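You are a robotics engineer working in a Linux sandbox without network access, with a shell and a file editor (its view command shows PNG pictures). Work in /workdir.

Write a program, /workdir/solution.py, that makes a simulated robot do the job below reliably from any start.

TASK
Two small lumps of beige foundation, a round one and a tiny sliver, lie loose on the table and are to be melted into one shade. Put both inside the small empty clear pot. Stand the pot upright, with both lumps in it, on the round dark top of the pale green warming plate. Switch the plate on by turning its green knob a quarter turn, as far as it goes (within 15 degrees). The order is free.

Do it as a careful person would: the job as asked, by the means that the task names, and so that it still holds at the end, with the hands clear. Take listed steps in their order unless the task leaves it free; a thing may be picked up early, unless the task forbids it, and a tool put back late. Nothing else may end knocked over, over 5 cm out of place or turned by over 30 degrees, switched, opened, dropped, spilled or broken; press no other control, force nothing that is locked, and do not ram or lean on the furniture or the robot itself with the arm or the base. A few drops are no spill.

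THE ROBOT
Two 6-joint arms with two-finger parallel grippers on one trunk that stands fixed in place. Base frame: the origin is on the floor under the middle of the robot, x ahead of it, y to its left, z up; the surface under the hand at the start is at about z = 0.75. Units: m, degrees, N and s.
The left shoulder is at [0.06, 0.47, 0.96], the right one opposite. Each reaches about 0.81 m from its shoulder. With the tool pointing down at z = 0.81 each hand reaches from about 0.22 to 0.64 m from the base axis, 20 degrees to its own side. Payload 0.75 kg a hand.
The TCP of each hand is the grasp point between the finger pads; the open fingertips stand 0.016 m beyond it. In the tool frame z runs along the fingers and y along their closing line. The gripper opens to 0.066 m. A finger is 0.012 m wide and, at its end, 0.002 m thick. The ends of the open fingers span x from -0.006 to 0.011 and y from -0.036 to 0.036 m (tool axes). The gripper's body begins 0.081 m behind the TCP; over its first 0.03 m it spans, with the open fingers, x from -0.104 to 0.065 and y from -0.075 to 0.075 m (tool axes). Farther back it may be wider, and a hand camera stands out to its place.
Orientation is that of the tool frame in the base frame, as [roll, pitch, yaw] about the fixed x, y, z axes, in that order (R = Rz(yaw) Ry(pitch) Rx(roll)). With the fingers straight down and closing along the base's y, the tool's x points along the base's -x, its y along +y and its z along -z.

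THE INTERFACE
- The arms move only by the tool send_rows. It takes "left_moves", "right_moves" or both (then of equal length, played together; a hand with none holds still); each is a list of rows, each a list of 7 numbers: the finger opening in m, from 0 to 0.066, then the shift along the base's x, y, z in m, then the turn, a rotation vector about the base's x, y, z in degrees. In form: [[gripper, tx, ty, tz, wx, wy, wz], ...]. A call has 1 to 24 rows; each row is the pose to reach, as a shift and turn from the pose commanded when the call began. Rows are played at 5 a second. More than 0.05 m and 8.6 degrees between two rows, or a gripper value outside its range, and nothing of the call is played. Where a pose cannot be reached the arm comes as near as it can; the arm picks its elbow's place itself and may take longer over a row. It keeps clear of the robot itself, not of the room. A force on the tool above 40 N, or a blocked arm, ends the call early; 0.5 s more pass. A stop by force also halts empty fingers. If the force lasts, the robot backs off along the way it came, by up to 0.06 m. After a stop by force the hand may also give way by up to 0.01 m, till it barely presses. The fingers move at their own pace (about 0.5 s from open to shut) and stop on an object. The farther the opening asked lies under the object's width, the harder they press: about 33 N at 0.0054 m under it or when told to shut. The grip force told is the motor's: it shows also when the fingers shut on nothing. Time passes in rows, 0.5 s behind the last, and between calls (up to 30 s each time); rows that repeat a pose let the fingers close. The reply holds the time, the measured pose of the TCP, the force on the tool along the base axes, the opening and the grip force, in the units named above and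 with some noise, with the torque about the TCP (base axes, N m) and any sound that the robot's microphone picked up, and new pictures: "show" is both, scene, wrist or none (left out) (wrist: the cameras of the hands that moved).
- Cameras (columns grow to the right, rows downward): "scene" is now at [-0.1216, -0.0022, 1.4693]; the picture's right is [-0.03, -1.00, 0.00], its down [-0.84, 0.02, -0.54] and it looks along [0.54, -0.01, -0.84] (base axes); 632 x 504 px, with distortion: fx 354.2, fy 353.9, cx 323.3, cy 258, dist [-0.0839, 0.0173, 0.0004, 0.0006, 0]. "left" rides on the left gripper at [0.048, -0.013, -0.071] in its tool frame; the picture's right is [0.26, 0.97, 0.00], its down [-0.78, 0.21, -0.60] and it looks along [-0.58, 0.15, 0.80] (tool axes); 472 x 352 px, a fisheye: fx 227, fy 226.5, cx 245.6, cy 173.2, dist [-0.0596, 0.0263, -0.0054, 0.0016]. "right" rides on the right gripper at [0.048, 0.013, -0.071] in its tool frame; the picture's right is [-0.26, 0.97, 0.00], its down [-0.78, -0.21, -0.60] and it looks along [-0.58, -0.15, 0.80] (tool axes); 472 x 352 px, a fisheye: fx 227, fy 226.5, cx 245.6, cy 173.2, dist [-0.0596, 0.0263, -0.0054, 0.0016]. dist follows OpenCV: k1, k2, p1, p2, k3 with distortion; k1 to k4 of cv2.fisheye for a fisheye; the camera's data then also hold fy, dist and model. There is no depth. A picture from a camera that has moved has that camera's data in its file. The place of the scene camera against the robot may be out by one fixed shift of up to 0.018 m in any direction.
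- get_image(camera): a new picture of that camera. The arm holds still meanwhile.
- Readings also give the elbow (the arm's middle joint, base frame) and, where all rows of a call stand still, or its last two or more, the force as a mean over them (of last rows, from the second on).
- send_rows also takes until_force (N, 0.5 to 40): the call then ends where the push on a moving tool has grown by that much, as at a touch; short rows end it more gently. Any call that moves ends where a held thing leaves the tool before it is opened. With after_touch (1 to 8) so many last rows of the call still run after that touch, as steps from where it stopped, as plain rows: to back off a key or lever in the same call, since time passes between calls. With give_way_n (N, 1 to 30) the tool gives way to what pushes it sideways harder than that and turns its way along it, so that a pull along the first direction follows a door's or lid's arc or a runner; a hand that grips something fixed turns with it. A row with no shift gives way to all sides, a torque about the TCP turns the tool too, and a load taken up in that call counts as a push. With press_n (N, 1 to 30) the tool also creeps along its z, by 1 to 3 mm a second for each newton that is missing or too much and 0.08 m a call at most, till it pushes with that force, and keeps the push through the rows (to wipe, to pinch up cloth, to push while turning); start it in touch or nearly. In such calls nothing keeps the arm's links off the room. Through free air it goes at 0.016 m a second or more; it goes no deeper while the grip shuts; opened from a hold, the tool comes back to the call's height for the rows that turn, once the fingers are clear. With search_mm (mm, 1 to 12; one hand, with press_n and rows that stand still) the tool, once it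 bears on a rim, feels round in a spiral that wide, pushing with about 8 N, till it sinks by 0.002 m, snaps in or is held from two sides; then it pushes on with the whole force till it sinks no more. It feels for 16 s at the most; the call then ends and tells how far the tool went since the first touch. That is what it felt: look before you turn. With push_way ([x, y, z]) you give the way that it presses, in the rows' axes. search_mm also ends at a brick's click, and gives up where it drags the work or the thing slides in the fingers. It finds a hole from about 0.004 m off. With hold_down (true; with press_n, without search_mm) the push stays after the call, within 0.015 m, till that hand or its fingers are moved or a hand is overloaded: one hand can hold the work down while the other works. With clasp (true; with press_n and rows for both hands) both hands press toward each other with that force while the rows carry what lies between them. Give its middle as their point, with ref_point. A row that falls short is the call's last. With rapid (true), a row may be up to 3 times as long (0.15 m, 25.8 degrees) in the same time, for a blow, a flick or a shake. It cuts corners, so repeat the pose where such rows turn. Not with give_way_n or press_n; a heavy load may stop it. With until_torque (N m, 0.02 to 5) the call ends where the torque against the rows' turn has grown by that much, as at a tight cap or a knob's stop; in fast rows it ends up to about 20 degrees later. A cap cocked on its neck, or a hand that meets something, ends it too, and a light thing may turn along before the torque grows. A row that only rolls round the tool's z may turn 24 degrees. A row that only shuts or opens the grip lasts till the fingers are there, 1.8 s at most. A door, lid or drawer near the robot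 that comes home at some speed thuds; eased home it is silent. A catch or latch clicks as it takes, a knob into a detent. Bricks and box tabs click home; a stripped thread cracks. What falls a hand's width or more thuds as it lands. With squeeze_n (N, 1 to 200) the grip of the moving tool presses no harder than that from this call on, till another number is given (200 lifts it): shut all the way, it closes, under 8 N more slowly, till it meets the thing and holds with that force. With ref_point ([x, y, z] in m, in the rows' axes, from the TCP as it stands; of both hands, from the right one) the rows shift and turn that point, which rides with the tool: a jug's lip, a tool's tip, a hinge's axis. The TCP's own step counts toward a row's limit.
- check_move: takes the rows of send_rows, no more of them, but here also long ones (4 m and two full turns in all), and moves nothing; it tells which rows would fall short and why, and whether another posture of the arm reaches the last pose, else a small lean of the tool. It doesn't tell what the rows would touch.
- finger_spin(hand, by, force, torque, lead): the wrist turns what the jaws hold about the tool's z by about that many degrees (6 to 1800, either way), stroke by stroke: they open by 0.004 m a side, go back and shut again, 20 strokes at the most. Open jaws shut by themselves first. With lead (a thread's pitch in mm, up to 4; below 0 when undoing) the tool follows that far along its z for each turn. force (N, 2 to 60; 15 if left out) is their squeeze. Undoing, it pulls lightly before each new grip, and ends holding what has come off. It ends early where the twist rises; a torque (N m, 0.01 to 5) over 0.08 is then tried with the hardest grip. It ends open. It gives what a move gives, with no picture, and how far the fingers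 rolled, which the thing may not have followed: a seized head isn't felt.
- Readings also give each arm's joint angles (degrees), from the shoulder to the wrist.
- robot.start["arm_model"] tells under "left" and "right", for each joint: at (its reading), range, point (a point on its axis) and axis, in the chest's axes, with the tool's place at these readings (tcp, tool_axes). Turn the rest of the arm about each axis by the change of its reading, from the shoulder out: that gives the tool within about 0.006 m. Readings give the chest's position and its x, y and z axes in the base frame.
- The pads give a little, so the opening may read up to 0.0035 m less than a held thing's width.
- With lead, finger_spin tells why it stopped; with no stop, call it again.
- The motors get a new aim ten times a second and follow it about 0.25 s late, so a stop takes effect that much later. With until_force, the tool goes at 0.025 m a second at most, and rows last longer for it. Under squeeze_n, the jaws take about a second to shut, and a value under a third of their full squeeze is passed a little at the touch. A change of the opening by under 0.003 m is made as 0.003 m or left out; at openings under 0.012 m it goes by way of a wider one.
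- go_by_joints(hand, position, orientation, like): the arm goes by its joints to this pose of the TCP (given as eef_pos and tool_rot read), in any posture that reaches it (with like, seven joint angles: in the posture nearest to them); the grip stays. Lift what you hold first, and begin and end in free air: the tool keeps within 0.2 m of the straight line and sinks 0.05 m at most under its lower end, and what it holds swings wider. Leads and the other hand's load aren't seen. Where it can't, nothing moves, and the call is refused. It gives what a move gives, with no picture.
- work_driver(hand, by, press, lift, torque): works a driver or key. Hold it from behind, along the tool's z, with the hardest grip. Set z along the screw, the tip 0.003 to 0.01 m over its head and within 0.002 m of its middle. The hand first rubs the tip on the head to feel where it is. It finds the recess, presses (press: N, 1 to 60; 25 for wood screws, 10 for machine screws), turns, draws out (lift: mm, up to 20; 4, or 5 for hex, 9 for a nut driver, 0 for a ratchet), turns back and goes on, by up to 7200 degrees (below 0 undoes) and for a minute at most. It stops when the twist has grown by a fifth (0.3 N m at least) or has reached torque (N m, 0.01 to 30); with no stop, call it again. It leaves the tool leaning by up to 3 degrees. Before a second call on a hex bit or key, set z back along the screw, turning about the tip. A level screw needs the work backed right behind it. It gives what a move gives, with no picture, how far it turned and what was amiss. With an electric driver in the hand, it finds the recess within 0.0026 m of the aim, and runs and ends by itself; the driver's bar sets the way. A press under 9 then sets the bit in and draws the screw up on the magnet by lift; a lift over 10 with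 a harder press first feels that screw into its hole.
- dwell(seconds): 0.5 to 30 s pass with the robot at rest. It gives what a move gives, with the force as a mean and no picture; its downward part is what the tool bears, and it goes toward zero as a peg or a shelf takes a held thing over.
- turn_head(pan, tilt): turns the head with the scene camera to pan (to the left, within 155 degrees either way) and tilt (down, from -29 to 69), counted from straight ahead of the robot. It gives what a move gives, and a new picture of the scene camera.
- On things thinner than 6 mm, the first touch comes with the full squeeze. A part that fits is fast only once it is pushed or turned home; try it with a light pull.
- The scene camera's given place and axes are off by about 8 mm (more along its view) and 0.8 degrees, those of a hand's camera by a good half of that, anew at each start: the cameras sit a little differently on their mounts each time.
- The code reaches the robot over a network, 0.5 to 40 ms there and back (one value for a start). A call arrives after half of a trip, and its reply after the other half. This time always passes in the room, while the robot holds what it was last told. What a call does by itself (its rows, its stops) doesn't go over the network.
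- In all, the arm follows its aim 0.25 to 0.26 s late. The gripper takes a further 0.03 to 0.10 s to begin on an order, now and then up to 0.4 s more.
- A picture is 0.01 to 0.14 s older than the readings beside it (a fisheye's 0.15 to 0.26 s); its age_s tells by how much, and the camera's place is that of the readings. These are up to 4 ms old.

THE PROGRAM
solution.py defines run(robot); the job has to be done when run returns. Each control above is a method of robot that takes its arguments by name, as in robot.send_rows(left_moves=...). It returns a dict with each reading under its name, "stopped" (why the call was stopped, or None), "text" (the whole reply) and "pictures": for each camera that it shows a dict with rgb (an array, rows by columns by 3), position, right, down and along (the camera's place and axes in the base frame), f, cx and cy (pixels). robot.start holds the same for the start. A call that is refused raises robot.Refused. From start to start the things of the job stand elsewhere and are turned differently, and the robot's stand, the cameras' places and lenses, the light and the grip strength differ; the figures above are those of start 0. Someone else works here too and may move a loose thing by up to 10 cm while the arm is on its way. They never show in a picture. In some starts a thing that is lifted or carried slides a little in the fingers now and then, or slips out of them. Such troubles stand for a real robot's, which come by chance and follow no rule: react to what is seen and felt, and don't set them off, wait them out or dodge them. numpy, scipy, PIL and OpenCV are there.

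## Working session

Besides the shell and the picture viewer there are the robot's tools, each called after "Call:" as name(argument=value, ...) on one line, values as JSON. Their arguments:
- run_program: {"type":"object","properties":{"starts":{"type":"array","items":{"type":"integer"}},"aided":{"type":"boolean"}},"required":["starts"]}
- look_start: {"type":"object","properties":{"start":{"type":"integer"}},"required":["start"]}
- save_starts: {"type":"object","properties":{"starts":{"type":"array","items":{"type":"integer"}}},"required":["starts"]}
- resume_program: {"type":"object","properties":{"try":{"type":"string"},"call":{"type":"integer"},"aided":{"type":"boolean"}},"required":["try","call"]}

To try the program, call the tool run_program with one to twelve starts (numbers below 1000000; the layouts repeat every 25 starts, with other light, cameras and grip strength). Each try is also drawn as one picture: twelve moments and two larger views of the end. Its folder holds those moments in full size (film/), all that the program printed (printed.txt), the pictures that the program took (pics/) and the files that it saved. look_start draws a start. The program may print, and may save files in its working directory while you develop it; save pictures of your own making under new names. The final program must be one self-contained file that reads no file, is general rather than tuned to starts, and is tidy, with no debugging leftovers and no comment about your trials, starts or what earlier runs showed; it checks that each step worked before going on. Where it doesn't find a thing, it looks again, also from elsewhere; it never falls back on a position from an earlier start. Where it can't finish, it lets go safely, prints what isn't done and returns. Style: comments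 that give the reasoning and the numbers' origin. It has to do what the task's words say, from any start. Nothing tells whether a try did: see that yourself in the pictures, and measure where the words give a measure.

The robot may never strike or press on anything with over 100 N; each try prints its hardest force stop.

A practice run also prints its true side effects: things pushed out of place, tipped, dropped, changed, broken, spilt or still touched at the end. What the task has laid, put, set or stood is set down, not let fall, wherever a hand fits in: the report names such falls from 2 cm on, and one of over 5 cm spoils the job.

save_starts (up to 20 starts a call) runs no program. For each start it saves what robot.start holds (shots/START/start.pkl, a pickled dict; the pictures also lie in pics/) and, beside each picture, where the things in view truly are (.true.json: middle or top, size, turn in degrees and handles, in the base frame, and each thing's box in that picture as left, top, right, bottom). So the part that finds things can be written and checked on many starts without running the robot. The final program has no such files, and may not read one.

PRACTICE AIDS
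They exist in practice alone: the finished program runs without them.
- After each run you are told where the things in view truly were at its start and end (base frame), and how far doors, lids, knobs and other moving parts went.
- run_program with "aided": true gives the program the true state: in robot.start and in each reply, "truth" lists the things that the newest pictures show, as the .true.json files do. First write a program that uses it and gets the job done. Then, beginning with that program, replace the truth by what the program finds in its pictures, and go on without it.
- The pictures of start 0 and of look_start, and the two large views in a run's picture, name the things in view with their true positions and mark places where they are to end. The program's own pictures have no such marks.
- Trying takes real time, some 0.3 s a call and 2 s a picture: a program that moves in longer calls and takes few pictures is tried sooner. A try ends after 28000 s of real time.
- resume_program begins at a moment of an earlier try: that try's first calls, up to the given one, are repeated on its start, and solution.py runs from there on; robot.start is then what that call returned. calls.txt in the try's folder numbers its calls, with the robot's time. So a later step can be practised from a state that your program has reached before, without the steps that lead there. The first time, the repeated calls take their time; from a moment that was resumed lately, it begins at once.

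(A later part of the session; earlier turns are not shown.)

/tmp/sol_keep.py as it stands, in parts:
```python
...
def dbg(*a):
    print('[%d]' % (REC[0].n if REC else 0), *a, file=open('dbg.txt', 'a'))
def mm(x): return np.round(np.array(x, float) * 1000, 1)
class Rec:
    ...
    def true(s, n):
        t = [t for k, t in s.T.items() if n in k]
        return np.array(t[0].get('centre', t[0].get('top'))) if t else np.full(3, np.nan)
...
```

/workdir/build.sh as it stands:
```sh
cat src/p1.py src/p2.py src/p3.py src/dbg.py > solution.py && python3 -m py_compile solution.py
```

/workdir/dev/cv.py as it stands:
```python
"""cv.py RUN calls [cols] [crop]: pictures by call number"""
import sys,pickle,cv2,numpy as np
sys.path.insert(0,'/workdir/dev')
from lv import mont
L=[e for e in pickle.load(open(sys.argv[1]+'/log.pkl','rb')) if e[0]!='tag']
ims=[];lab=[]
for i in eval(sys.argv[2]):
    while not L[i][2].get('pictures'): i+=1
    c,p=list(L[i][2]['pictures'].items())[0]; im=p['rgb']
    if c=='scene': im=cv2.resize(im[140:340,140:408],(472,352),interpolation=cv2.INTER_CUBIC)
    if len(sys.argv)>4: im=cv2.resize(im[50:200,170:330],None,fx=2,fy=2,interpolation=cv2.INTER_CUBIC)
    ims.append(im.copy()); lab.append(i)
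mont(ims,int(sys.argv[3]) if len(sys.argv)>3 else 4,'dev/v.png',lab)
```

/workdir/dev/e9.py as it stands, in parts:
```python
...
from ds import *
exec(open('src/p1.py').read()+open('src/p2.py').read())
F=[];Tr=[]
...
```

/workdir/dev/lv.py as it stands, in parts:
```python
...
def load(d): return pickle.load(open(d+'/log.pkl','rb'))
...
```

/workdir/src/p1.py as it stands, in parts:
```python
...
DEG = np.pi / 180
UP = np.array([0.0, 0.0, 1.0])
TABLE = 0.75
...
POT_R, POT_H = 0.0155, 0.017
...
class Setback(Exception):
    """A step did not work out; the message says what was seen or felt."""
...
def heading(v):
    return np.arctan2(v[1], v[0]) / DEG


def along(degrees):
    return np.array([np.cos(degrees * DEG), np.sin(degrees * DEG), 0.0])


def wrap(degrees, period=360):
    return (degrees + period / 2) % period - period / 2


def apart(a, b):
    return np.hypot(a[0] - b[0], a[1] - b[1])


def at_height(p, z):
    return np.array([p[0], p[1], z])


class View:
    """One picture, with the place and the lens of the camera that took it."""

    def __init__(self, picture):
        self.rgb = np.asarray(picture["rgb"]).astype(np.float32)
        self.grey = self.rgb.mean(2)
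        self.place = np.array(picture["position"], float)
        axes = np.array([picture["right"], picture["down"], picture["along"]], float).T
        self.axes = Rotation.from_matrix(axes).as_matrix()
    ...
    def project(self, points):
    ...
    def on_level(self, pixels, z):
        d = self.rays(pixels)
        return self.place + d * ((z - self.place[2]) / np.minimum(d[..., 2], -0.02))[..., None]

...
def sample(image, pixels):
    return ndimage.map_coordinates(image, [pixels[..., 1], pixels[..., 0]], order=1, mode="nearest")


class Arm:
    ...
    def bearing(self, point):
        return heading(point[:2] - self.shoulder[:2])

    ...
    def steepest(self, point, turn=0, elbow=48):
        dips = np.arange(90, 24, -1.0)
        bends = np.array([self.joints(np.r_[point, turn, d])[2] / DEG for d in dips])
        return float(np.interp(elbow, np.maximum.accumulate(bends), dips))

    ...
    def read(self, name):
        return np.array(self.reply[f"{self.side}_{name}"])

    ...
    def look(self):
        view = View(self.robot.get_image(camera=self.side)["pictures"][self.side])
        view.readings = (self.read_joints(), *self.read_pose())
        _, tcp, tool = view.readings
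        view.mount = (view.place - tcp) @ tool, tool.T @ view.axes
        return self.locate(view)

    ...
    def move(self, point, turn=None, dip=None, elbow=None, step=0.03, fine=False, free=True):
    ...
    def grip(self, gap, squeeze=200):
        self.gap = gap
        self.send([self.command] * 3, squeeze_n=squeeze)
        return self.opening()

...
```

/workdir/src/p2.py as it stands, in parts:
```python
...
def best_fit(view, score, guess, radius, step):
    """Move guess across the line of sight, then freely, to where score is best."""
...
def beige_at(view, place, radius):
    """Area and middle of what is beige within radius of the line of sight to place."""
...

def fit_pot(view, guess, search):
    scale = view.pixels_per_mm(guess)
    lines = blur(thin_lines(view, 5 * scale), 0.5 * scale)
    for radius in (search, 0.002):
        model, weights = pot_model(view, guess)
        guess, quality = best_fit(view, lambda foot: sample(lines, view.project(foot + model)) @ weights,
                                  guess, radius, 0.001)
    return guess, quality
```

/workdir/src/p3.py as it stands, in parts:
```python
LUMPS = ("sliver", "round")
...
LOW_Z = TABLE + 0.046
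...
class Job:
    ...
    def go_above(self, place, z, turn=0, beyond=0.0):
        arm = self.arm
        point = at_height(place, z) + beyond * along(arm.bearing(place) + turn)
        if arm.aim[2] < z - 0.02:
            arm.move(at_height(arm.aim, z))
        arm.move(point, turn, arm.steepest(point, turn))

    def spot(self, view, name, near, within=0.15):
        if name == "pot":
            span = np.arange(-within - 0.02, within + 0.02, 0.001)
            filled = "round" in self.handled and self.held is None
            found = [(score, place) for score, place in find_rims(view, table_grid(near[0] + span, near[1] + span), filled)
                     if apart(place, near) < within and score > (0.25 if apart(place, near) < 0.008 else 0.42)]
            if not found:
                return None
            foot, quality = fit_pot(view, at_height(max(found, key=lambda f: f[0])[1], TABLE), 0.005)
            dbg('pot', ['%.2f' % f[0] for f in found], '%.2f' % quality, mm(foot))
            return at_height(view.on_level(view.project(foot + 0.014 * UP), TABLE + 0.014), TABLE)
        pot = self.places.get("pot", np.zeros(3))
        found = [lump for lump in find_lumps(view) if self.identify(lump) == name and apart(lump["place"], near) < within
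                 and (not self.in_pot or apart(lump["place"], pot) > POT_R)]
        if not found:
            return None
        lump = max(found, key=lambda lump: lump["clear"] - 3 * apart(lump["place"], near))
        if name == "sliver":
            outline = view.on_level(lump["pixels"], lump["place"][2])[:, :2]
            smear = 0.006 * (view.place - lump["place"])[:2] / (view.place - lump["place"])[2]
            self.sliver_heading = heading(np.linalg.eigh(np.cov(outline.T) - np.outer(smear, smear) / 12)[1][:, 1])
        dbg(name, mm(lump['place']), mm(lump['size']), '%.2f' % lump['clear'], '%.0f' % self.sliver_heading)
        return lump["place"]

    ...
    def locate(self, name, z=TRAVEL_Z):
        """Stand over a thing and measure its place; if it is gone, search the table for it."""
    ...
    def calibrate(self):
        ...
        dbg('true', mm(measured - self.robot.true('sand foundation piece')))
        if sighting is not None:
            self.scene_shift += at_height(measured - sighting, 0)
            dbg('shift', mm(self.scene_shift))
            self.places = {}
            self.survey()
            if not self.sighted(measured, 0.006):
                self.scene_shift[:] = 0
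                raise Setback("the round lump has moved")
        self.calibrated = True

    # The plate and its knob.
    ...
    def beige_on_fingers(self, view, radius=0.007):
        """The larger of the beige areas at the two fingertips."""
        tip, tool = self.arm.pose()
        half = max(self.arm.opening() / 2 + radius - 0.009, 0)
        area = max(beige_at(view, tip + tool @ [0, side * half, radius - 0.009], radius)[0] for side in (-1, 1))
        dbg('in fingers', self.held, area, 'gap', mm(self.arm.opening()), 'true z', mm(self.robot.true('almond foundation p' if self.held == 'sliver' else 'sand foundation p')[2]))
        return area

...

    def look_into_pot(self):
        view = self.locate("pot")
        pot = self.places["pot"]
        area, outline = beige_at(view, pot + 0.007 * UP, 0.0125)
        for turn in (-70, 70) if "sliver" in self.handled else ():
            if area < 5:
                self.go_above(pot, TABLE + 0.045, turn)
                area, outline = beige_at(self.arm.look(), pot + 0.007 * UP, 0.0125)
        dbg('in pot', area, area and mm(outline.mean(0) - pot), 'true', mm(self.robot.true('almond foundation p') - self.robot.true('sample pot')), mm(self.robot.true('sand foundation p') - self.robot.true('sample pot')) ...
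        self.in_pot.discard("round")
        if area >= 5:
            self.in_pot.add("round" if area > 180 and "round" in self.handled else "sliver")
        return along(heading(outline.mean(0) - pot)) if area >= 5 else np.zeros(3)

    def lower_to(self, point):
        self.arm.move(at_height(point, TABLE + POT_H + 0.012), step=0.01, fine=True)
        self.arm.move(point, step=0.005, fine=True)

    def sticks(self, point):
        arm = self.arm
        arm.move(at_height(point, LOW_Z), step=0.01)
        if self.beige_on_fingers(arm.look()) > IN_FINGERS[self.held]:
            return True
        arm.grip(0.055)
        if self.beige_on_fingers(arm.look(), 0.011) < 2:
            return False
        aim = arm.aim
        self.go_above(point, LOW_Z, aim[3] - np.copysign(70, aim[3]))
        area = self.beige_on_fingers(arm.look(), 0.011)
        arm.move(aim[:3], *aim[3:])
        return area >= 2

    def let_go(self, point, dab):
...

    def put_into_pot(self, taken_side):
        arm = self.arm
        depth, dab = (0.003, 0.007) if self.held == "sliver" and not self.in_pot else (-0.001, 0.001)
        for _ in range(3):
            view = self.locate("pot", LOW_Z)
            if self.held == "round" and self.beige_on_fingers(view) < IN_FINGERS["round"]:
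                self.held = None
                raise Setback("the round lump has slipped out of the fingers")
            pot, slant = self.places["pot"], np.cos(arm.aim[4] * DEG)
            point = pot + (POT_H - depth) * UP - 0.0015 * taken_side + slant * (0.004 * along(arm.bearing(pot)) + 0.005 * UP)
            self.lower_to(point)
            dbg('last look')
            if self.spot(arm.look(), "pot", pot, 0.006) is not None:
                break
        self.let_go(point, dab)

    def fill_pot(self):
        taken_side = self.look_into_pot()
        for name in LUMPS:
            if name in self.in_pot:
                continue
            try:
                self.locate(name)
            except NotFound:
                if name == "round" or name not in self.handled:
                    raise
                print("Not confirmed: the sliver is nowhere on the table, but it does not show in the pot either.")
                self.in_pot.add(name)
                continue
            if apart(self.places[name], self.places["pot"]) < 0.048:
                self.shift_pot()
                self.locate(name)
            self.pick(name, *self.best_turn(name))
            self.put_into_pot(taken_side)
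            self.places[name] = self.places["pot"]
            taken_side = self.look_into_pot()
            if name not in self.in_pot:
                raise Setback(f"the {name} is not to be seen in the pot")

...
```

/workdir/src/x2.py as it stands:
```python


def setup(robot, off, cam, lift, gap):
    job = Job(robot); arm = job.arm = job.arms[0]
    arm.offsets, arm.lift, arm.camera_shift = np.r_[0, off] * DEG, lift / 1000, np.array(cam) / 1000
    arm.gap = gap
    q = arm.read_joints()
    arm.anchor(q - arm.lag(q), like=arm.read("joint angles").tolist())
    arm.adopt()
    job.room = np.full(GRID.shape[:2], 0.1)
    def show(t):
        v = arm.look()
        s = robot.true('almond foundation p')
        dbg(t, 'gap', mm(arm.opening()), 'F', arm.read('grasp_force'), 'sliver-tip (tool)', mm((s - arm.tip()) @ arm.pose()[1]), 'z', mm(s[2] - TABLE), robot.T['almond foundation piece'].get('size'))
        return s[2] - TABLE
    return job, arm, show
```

View /workdir/dev/v.png

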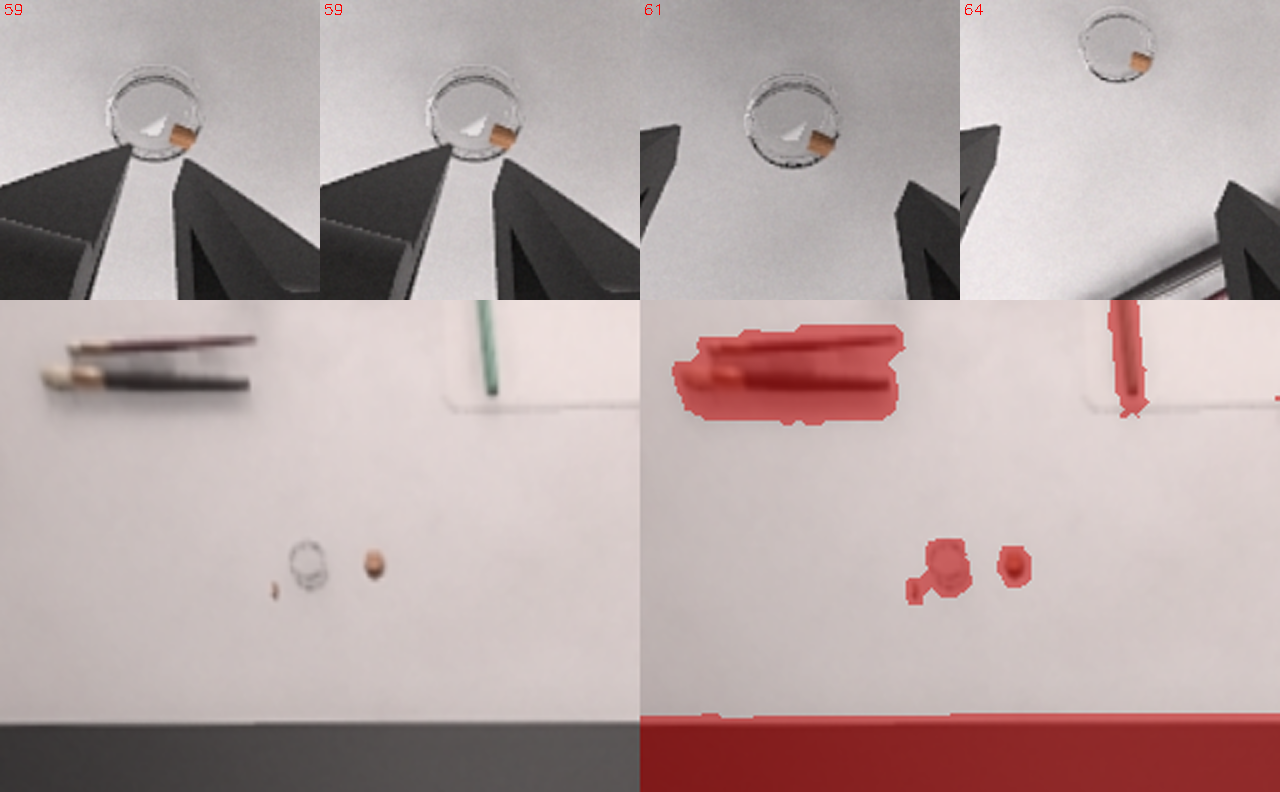

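```bash
cd /workdir && python3 - <<'EOF'
p='src/p3.py'; s=open(p).read()
def rep(a,b):
    global s
    assert s.count(a)==1,(a,s.count(a))
    s=s.replace(a,b)
a=s.index('    def look_into_pot(self'); b=s.index('    def lower_to(')
s=s[:a]+'''    def side_turn(self, place):
        return next((turn for turn in (70, 55, 40) if self.arm.steepest(at_height(place, LOW_Z), turn) > 65), 25)

    def look_into_pot(self):
        views = [self.locate("pot")]
        middle = self.places["pot"] + POT_H / 2 * UP
        for side in (-1, 1) if self.handled - {"pot"} else ():
            self.go_above(middle, LOW_Z, side * self.side_turn(middle))
            views.append(self.arm.look())
        areas, outlines = zip(*[beige_at(view, middle, 0.017) for view in views])
        lines = [(view.place, outline.mean(0)) for view, area, outline in zip(views, areas, outlines) if area > 3]
        self.content = crossing(lines) - self.places["pot"] if len(lines) > 1 else np.zeros(3)
        outside = max(beige_at(view, middle, 0.027)[0] - area for view, area in zip(views, areas))
        dbg('in pot', max(areas), areas, outside, mm(self.content), 'true', mm(self.robot.true('almond foundation p') - self.robot.true('sample pot') + 0.008 * UP), mm(self.robot.true('sand foundation p') - self.robot.true('sample pot') + 0.008 * UP))
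        if len(lines) < 2 or np.hypot(*self.content[:2]) > POT_R:
            self.in_pot = set()
        elif max(areas) > 150 and "round" in self.handled:
            self.in_pot = {"round"} | (self.in_pot if outside < 6 else set())
        else:
            self.in_pot = {"sliver"}

    def mouth(self, depth):
        arm, pot = self.arm, self.places["pot"]
        slant = np.cos(arm.aim[4] * DEG)
        return pot + (POT_H - depth) * UP + slant * (0.004 * along(arm.bearing(pot) + arm.aim[3]) + 0.005 * UP)

    def settle_sliver(self):
        arm = self.arm
        for _ in range(3):
            if self.in_pot != {"sliver"} or self.content[2] < POT_H - 0.004:
                return
            pot, side = self.places["pot"], heading(self.content)
            widest = self.side_turn(pot)
            self.go_above(pot, LOW_Z, np.clip(wrap(side - arm.bearing(pot), 180), -widest, widest))
            arm.grip(0.002)
            self.held = "sliver"
            dbg('settle')
            self.lower_to(self.mouth(0.006) + 0.004 * along(side))
            self.lower_to(self.mouth(0.003))
            self.let_go(self.mouth(0.003), 0.007)
            self.look_into_pot()

'''+s[b:]
rep('aim[3] - np.copysign(70, aim[3])','aim[3] - np.copysign(self.side_turn(point), aim[3])')
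rep('def put_into_pot(self, taken_side):','def put_into_pot(self):')
rep('''            pot, slant = self.places["pot"], np.cos(arm.aim[4] * DEG)
            point = pot + (POT_H - depth) * UP - 0.0015 * taken_side + slant * (0.004 * along(arm.bearing(pot)) + 0.005 * UP)
''','''            point = self.mouth(depth) - at_height(self.content, 0) / 4
''')
rep('self.spot(arm.look(), "pot", pot, 0.006)','self.spot(arm.look(), "pot", self.places["pot"], 0.006)')
rep('''        taken_side = self.look_into_pot()
        for name in LUMPS:
''','''        self.look_into_pot()
        for name in LUMPS:
''')
rep('''            if apart(self.places[name], self.places["pot"]) < 0.048:
''','''            if min(apart(self.places[lump], self.places["pot"]) for lump in {name, "round"} - self.in_pot) < 0.048:
''')
rep('''            self.put_into_pot(taken_side)
''','''            self.put_into_pot()
''')
rep('''            taken_side = self.look_into_pot()
            if name not in self.in_pot:
                raise Setback(f"the {name} is not to be seen in the pot")
''','''            expected = self.in_pot | {name}
            self.look_into_pot()
            self.settle_sliver()
            if self.in_pot != expected:
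                raise Setback("a lump is not to be seen in the pot")
''')
open(p,'w').write(s)
p='src/p1.py'; s=open(p).read()
rep('''class View:''','''def crossing(lines):
    """The point nearest to some lines, each given by two points."""
    across = [np.eye(3) - np.outer(b - a, b - a) / np.sum((b - a) ** 2) for a, b in lines]
    return np.linalg.solve(sum(across), sum(m @ a for m, (a, _) in zip(across, lines)))


class View:''')
open(p,'w').write(s)
EOF
grep 'cam \|offsets\|touch' runs/038_start47/dbg.txt | cut -c1-100
```

```text
[10] cam [ 2.54  0.44 -6.28] [-0.04  0.21  0.07 -0.22]
[25] offsets [-0.48  0.58  2.12  0.19  0.21 -0.21 12.98 10.97] [-0.57  0.61  0.37 -0.59  0.1  -0.17 
[43] touch [753.9 753.4 752.9 752.9 752.8 752.8]
```

```bash
cd /workdir && grep -c settle_sliver src/p3.py && cat > src/x3.py <<'EOF'
def run(robot):
    job, arm, show = setup(robot, [-0.48, 0.58, 2.12, 0.19, 0.21], [2.54, 0.44, -6.28], -3.0, 0.055)
    job.places = {'pot': np.array([0.322, 0.193, 0.75]), 'round': np.array([0.288, -0.03, 0.756])}
    job.handled.add('sliver')
    job.look_into_pot()
    job.settle_sliver()
    job.fill_pot()
EOF
cat src/p1.py src/p2.py src/p3.py src/x2.py src/x3.py src/dbg.py > solution.py
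```

```text
2
```

Call:
resume_program(try="038_start47", call=61, aided=true)

```text
start 47: the program ran to its end; ended at 177 s after 60 calls; force stops 0; side effects: none; picture: runs/039_start47/film.png
truly, at the start (base frame, m): almond foundation piece middle [0.269, 0.05, 0.753]; sample pot middle [0.323, 0.193, 0.758], turned 158.0 degrees; sand foundation piece middle [0.288, -0.03, 0.756]; warming plate top [0.769, 0.179, 0.774], turned -160.0 degrees; warming plate knob middle [0.717, 0.228, 0.779], turned to 0.0 degrees (shut 0.0, open 90.0); green cosmetic spatula middle [0.489, -0.117, 0.756], turned 6.0 degrees; foundation brush middle [0.435, 0.153, 0.757], turned 88.0 degrees; metal tamper middle [0.525, 0.07, 0.775], turned -90.0 degrees; small lip brush middle [0.466, 0.14, 0.754], turned 93.0 degrees; palette lid middle [0.64, -0.15, 0.762], turned to -0.0 degrees (shut 0.0, open 175.0); black makeup palette middle [0.64, -0.15, 0.756], turned -89.0 degrees; sand cream pan middle [0.662, -0.123, 0.756], turned -90.0 degrees; white work board middle [0.57, -0.295, 0.751], turned -88.0 degrees; sand foundation stick middle [0.613, -0.278, 0.784], turned 90.0 degrees
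truly, at the end (base frame, m): almond foundation piece middle [0.332, 0.198, 0.767]; sample pot middle [0.324, 0.194, 0.758], turned 157.0 degrees; sand foundation piece middle [0.324, 0.197, 0.76]; warming plate top [0.769, 0.179, 0.774], turned -160.0 degrees; warming plate knob middle [0.717, 0.228, 0.779], turned to 0.0 degrees (shut 0.0, open 90.0); foundation brush middle [0.435, 0.153, 0.757], turned 88.0 degrees; small lip brush middle [0.466, 0.14, 0.754], turned 93.0 degrees; metal tamper middle [0.525, 0.07, 0.775], turned -90.0 degrees; green cosmetic spatula middle [0.489, -0.117, 0.756], turned 6.0 degrees; amber foundation stick middle [0.622, -0.429, 0.784], turned 90.0 degrees; toffee foundation stick middle [0.617, -0.394, 0.784], turned 90.0 degrees; chestnut foundation stick middle [0.626, -0.465, 0.784], turned 90.0 degrees; warming plate middle [0.764, 0.191, 0.762], turned -160.0 degrees; cocoa foundation stick middle [0.63, -0.506, 0.784], turned 90.0 degrees; brush cup middle [0.75, 0.33, 0.795], turned -90.0 degrees; honey foundation stick middle [0.62, -0.36, 0.784], turned 90.0 degrees
truly, parts that move: warming plate knob turns from 0 (shut) to 90 (open) degrees: 0 at the start, 0 to 0 on the way, 0 at the end; palette lid turns from 0 (shut) to 175 (open) degrees: -0 at the start, -0 to -0 on the way, -0 at the end; honey foundation slides from 0 (shut) to 15 (open) mm: -0 at the start, -0 to -0 on the way, -0 at the end
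```

```bash
cd /workdir && cat runs/039*/dbg.txt | cut -c1-150
```

```text
[4] pot ['0.70'] 0.25 [318.8 196.8 749.3]
[9] in pot 58.75 (53.0, 58.75, 56.5) 0.0 [10.6  4.2 11.4] true [ 8.  3. 17.] [ -34. -223.    6.]
[12] pot ['0.73'] 0.26 [319.1 196.7 749.8]
[17] in pot 59.0 (52.0, 59.0, 57.0) 0.0 [10.   4.5 13. ] true [ 8.  3. 17.] [ -34. -223.    6.]
[20] round [289.3 -26.6 756. ] [14.8 16.2] 1.00 0
[25] round [291.7 -25.9 756. ] [15.4 17.3] 1.00 0
[33] touch [752.6 751.1 750.6 750.6 750.6 750.6]
[35] down 230.0 [ 1.2 -0.9  5.9] 16.6
[38] grip round 0 90 14.7 0.7 [-0.3 -0.8  0.2]
[39] lifted 14.7 1.3
[40] in fingers round 110.75 gap 14.7 true z 800.0
[42] pot ['0.76'] 0.27 [319.6 196.9 749.6]
[42] in fingers round 114.25 gap 14.7 true z 802.0
[46] last look
[47] pot ['0.30'] 0.20 [324.  197.3 740.7]
[47] release [-0.5 -0.  -0.6] 14.7 dip 90
[50] in fingers round 1.75 gap 20.7 true z 760.0
[52] in fingers round 0.0 gap 54.6 true z 760.0
[55] pot ['0.76'] 0.22 [321.5 197.7 748.6]
[60] in pot 266.25 (257.5, 252.0, 266.25) 0.0 [3.3 3.7 6.4] true [ 8.  4. 17.] [ 0.  3. 10.]
```

```bash
cd /workdir && cat > dev/e10.py <<'EOF'
import pickle,sys
exec(open('src/p1.py').read()+open('src/p2.py').read())
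np.set_printoptions(precision=1,suppress=True)
def views(run):
    n=-1;V={}
    for nm,k,o in pickle.load(open(run+'/log.pkl','rb')):
        if nm!='tag': n+=1; last=o; continue
        v=View(list(last['pictures'].values())[0]); v.place,v.axes,v.tcp,v.tool=o[1:5]; V[n]=v
    return V
if __name__=='__main__':
    V=views('runs/039_start47')
    for ns in ((4,7,9),(12,15,17),(55,58,60)):
        pot=np.array([.3195,.197,.75]); R=[];B=[]
        for n in ns:
            v=V[n]; foot,q=fit_pot(v,pot,0.005); c=v.on_level(v.project(foot+0.014*UP),TABLE+0.014)
            a,o=beige_at(v,pot+0.0085*UP,0.017)
            print(n,foot*1000,c*1000,o.mean(0)*1000,v.place*1000)
            R.append((v.place,c)); B.append((v.place-at_height(c,TABLE),o.mean(0)-at_height(c,TABLE)))
        print(crossing(R)*1000,crossing(B)*1000)
EOF
python3 dev/e10.py; python3 dev/cv.py runs/039_start47 "[4,7,9,47,50,55,58,60]" 4 1
```

```text
4 [318.8 196.8 749.4] [318.7 196.8 764. ] [328.9 200.3 758.5] [291.4 205.7 929. ]Traceback (most recent call last):
  File "/workdir/dev/e10.py", line 15, in <module>
    v=V[n]; foot,q=fit_pot(v,pot,0.005); c=v.on_level(v.project(foot+0.014*UP),TABLE+0.014)
      ~^^^
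KeyError: 7
```

View /workdir/dev/v.png

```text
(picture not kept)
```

```bash
cd /workdir && sed -i 's/((4,7,9),(12,15,17),(55,58,60))/((4,6,9),(12,14,17),(55,57,60))/' dev/e10.py && python3 dev/e10.py
```

```text
4 [318.8 196.8 749.4] [318.7 196.8 764. ] [328.9 200.3 758.5] [291.4 205.7 929. ]
6 [321.3 198.6 749.7] [321.3 198.8 764. ] [330.  200.3 758.5] [328.5 243.  890.3]
9 [319.4 196.5 749.7] [319.3 196.4 764. ] [330.7 202.5 758.5] [280.5 166.9 889. ]
[320.4 197.  759.3] [ 8.5  3.9 16. ]
12 [319.1 196.7 749.8] [319.  196.7 764. ] [329.4 200.4 758.5] [288.5 210.5 928.8]
14 [320.9 198.1 749.3] [321.  198.4 764. ] [329.7 199.8 758.5] [328.3 243.  890.4]
17 [319.1 196.5 751.1] [319.5 196.8 764. ] [330.8 203.  758.5] [280.7 166.6 889.7]
[320.3 197.1 760.8] [ 8.6  4.1 16.2]
55 [321.5 197.7 748.6] [321.2 197.8 764. ] [323.3 201.1 758.5] [288.1 210.4 929. ]
57 [323.1 198.7 746.7] [323.3 199.8 764. ] [324.5 202.6 758.5] [330.1 244.  890. ]
60 [322.5 197.6 749.2] [322.3 197.4 764. ] [324.4 201.1 758.5] [284.4 166.9 890.4]
[322.8 198.  759.9] [ 1.5  3.3 10.5]
```

```bash
cd /workdir && python3 - <<'EOF'
p='src/p3.py'; s=open(p).read()
def rep(a,b):
    global s
    assert s.count(a)==1,(a,s.count(a))
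    s=s.replace(a,b)
rep('''            foot, quality = fit_pot(view, at_height(max(found, key=lambda f: f[0])[1], TABLE), 0.005)
            dbg('pot', ['%.2f' % f[0] for f in found], '%.2f' % quality, mm(foot))
            return at_height(view.on_level(view.project(foot + 0.014 * UP), TABLE + 0.014), TABLE)
''','''            dbg('pot', ['%.2f' % f[0] for f in found], mm(found[0][1]))
            return fit_pot(view, found[0][1])
''')
a=s.index('        middle = self.places["pot"] + POT_H / 2 * UP'); b=s.index("        dbg('in pot'")
s=s[:a]+'''        pot = self.places["pot"]
        for side in (-1, 1) if self.handled - {"pot"} else ():
            self.go_above(pot, LOW_Z, side * self.side_turn(pot))
            views.append(self.arm.look())
        areas, lines, outside = [], [], 0
        for view in views:
            foot = fit_pot(view, pot)
            area, patch = beige_at(view, foot + POT_H / 2 * UP, 0.017)
            outside = max(outside, beige_at(view, foot + POT_H / 2 * UP, 0.027)[0] - area)
            if area > 3:
                areas.append(area)
                lines.append((view.place - foot, patch.mean(0) - foot))
        self.content = crossing(lines) if len(lines) > 1 else np.zeros(3)
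'''+s[b:]
rep("dbg('in pot', max(areas), areas,","dbg('in pot', max(areas + [0]), areas,")
open(p,'w').write(s)
p='src/p2.py'; s=open(p).read()
rep('def fit_pot(view, guess, search):','def fit_pot(view, guess):')
rep('for radius in (search, 0.002):','for radius in (0.005, 0.002):')
rep('''        guess, quality = best_fit(view, lambda foot: sample(lines, view.project(foot + model)) @ weights,
                                  guess, radius, 0.001)
    return guess, quality''','''        guess, _ = best_fit(view, lambda foot: sample(lines, view.project(foot + model)) @ weights,
                            guess, radius, 0.001)
    return at_height(view.on_level(view.project(guess + 0.014 * UP), TABLE + 0.014), TABLE)''')
open(p,'w').write(s)
EOF
cat src/p1.py src/p2.py src/p3.py src/x2.py src/x3.py src/dbg.py > solution.py
```

```text
(no output)
```

Call:
resume_program(try="038_start47", call=61, aided=true)

```text
start 47: the program ran to its end; ended at 233 s after 95 calls; force stops 0; side effects: none; picture: runs/040_start47/film.png
truly, at the start (base frame, m): almond foundation piece middle [0.269, 0.05, 0.753]; sample pot middle [0.323, 0.193, 0.758], turned 158.0 degrees; sand foundation piece middle [0.288, -0.03, 0.756]; warming plate top [0.769, 0.179, 0.774], turned -160.0 degrees; warming plate knob middle [0.717, 0.228, 0.779], turned to 0.0 degrees (shut 0.0, open 90.0); green cosmetic spatula middle [0.489, -0.117, 0.756], turned 6.0 degrees; foundation brush middle [0.435, 0.153, 0.757], turned 88.0 degrees; metal tamper middle [0.525, 0.07, 0.775], turned -90.0 degrees; small lip brush middle [0.466, 0.14, 0.754], turned 93.0 degrees; palette lid middle [0.64, -0.15, 0.762], turned to -0.0 degrees (shut 0.0, open 175.0); black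 makeup palette middle [0.64, -0.15, 0.756], turned -89.0 degrees; sand cream pan middle [0.662, -0.123, 0.756], turned -90.0 degrees; white work board middle [0.57, -0.295, 0.751], turned -88.0 degrees; sand foundation stick middle [0.613, -0.278, 0.784], turned 90.0 degrees
truly, at the end (base frame, m): almond foundation piece middle [0.328, 0.197, 0.76]; sample pot middle [0.32, 0.193, 0.758], turned 159.0 degrees; sand foundation piece middle [0.316, 0.19, 0.759]; warming plate top [0.769, 0.179, 0.774], turned -160.0 degrees; warming plate knob middle [0.717, 0.228, 0.779], turned to 0.0 degrees (shut 0.0, open 90.0); foundation brush middle [0.435, 0.153, 0.757], turned 88.0 degrees; small lip brush middle [0.466, 0.14, 0.754], turned 93.0 degrees; metal tamper middle [0.525, 0.07, 0.775], turned -90.0 degrees; green cosmetic spatula middle [0.489, -0.117, 0.756], turned 6.0 degrees; amber foundation stick middle [0.622, -0.429, 0.784], turned 90.0 degrees; toffee foundation stick middle [0.617, -0.394, 0.784], turned 90.0 degrees; chestnut foundation stick middle [0.626, -0.465, 0.784], turned 90.0 degrees; cocoa foundation stick middle [0.63, -0.506, 0.784], turned 90.0 degrees; warming plate middle [0.764, 0.191, 0.762], turned -160.0 degrees; honey foundation stick middle [0.62, -0.36, 0.784], turned 90.0 degrees
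truly, parts that move: warming plate knob turns from 0 (shut) to 90 (open) degrees: 0 at the start, 0 to 0 on the way, 0 at the end; palette lid turns from 0 (shut) to 175 (open) degrees: -0 at the start, -0 to -0 on the way, -0 at the end
```

```bash
cd /workdir && cat runs/040*/dbg.txt | cut -c1-150
```

```text
[4] pot ['0.61'] [319. 197. 750.]
[9] in pot 55.75 [53.75, 55.75, 55.5] 0 [ 8.5  4.  16.1] true [ 8.  3. 17.] [ -34. -223.    6.]
[11] settle
[15] release [-0.   0.8  0.1] 2.1 dip 90
[18] in fingers sliver 20.75 gap 12.0 true z 763.0
[28] release [ 0.6 -0.2 -0.7] 2.1 dip 90
[31] in fingers sliver 5.25 gap 12.0 true z 760.0
[33] in fingers sliver 0.0 gap 54.6 true z 760.0
[36] pot ['0.63'] [317.8 197.3 750. ]
[41] in pot 57.0 [56.0, 57.0, 50.5] 0 [7.8 4.  9.8] true [ 8.  4. 10.] [ -32. -223.    6.]
[44] pot ['0.57'] [318.7 197.1 750. ]
[49] in pot 56.75 [56.75, 56.25, 52.0] 0 [7.8 4.  9.9] true [ 8.  4. 10.] [ -32. -223.    6.]
[52] round [289.4 -26.2 756. ] [14.8 16.4] 1.00 0
[57] round [291.5 -25.6 756. ] [15.4 17.2] 1.00 0
[69] touch [754.6 754.4 752.6 750.7 750.8 750.8 750.8 750.8]
[71] down 226.75 [ 1.1 -0.6  5.9] 16.5
[74] grip round 0 90 14.1 1.7 [-0.1  0.1 -0.4]
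[75] lifted 14.1 0.8
[76] in fingers round 105.5 gap 14.1 true z 801.0
[78] pot ['0.67'] [317.9 197.2 750. ]
[78] in fingers round 107.25 gap 14.1 true z 803.0
[81] last look
[82] pot ['0.38'] [317.9 198.1 750. ]
[82] release [-0.3  0.1  0. ] 14.1 dip 90
[85] in fingers round 0.0 gap 19.2 true z 759.0
[87] in fingers round 0.0 gap 55.2 true z 759.0
[90] pot ['0.82'] [316.9 197.1 750. ]
[95] in pot 269.75 [240.75, 269.75, 244.25] 0 [-0.7 -1.2  9.7] true [ 8.  4. 10.] [-4. -3.  9.]
```

```bash
cd /workdir && python3 - <<'EOF'
p='src/p3.py'; s=open(p).read()
def rep(a,b):
    global s
    assert s.count(a)==1,(a,s.count(a))
    s=s.replace(a,b)
rep('''        arm.move(at_height(point, LOW_Z), step=0.01)
        if self.beige_on_fingers''','''        arm.move(at_height(point, TABLE + POT_H + 0.012), step=0.01)
        self.go_above(point, LOW_Z, arm.aim[3], beyond=0.008)
        if self.beige_on_fingers''')
rep('''        aim = arm.aim
        self.go_above(point, LOW_Z, aim[3] - np.copysign(self.side_turn(point), aim[3]))
        area = self.beige_on_fingers(arm.look(), 0.011)
        arm.move(aim[:3], *aim[3:])
''','''        turn = arm.aim[3]
        self.go_above(point, LOW_Z, turn - np.copysign(self.side_turn(point), turn), beyond=0.008)
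        area = self.beige_on_fingers(arm.look(), 0.011)
        self.go_above(point, LOW_Z, turn)
''')
rep('''                raise Setback("the round lump has moved")
''','''                raise Setback("the round lump has moved")
            self.places["round"] = measured
''')
open(p,'w').write(s)
EOF
sh build.sh
```

```text
(no output)
```

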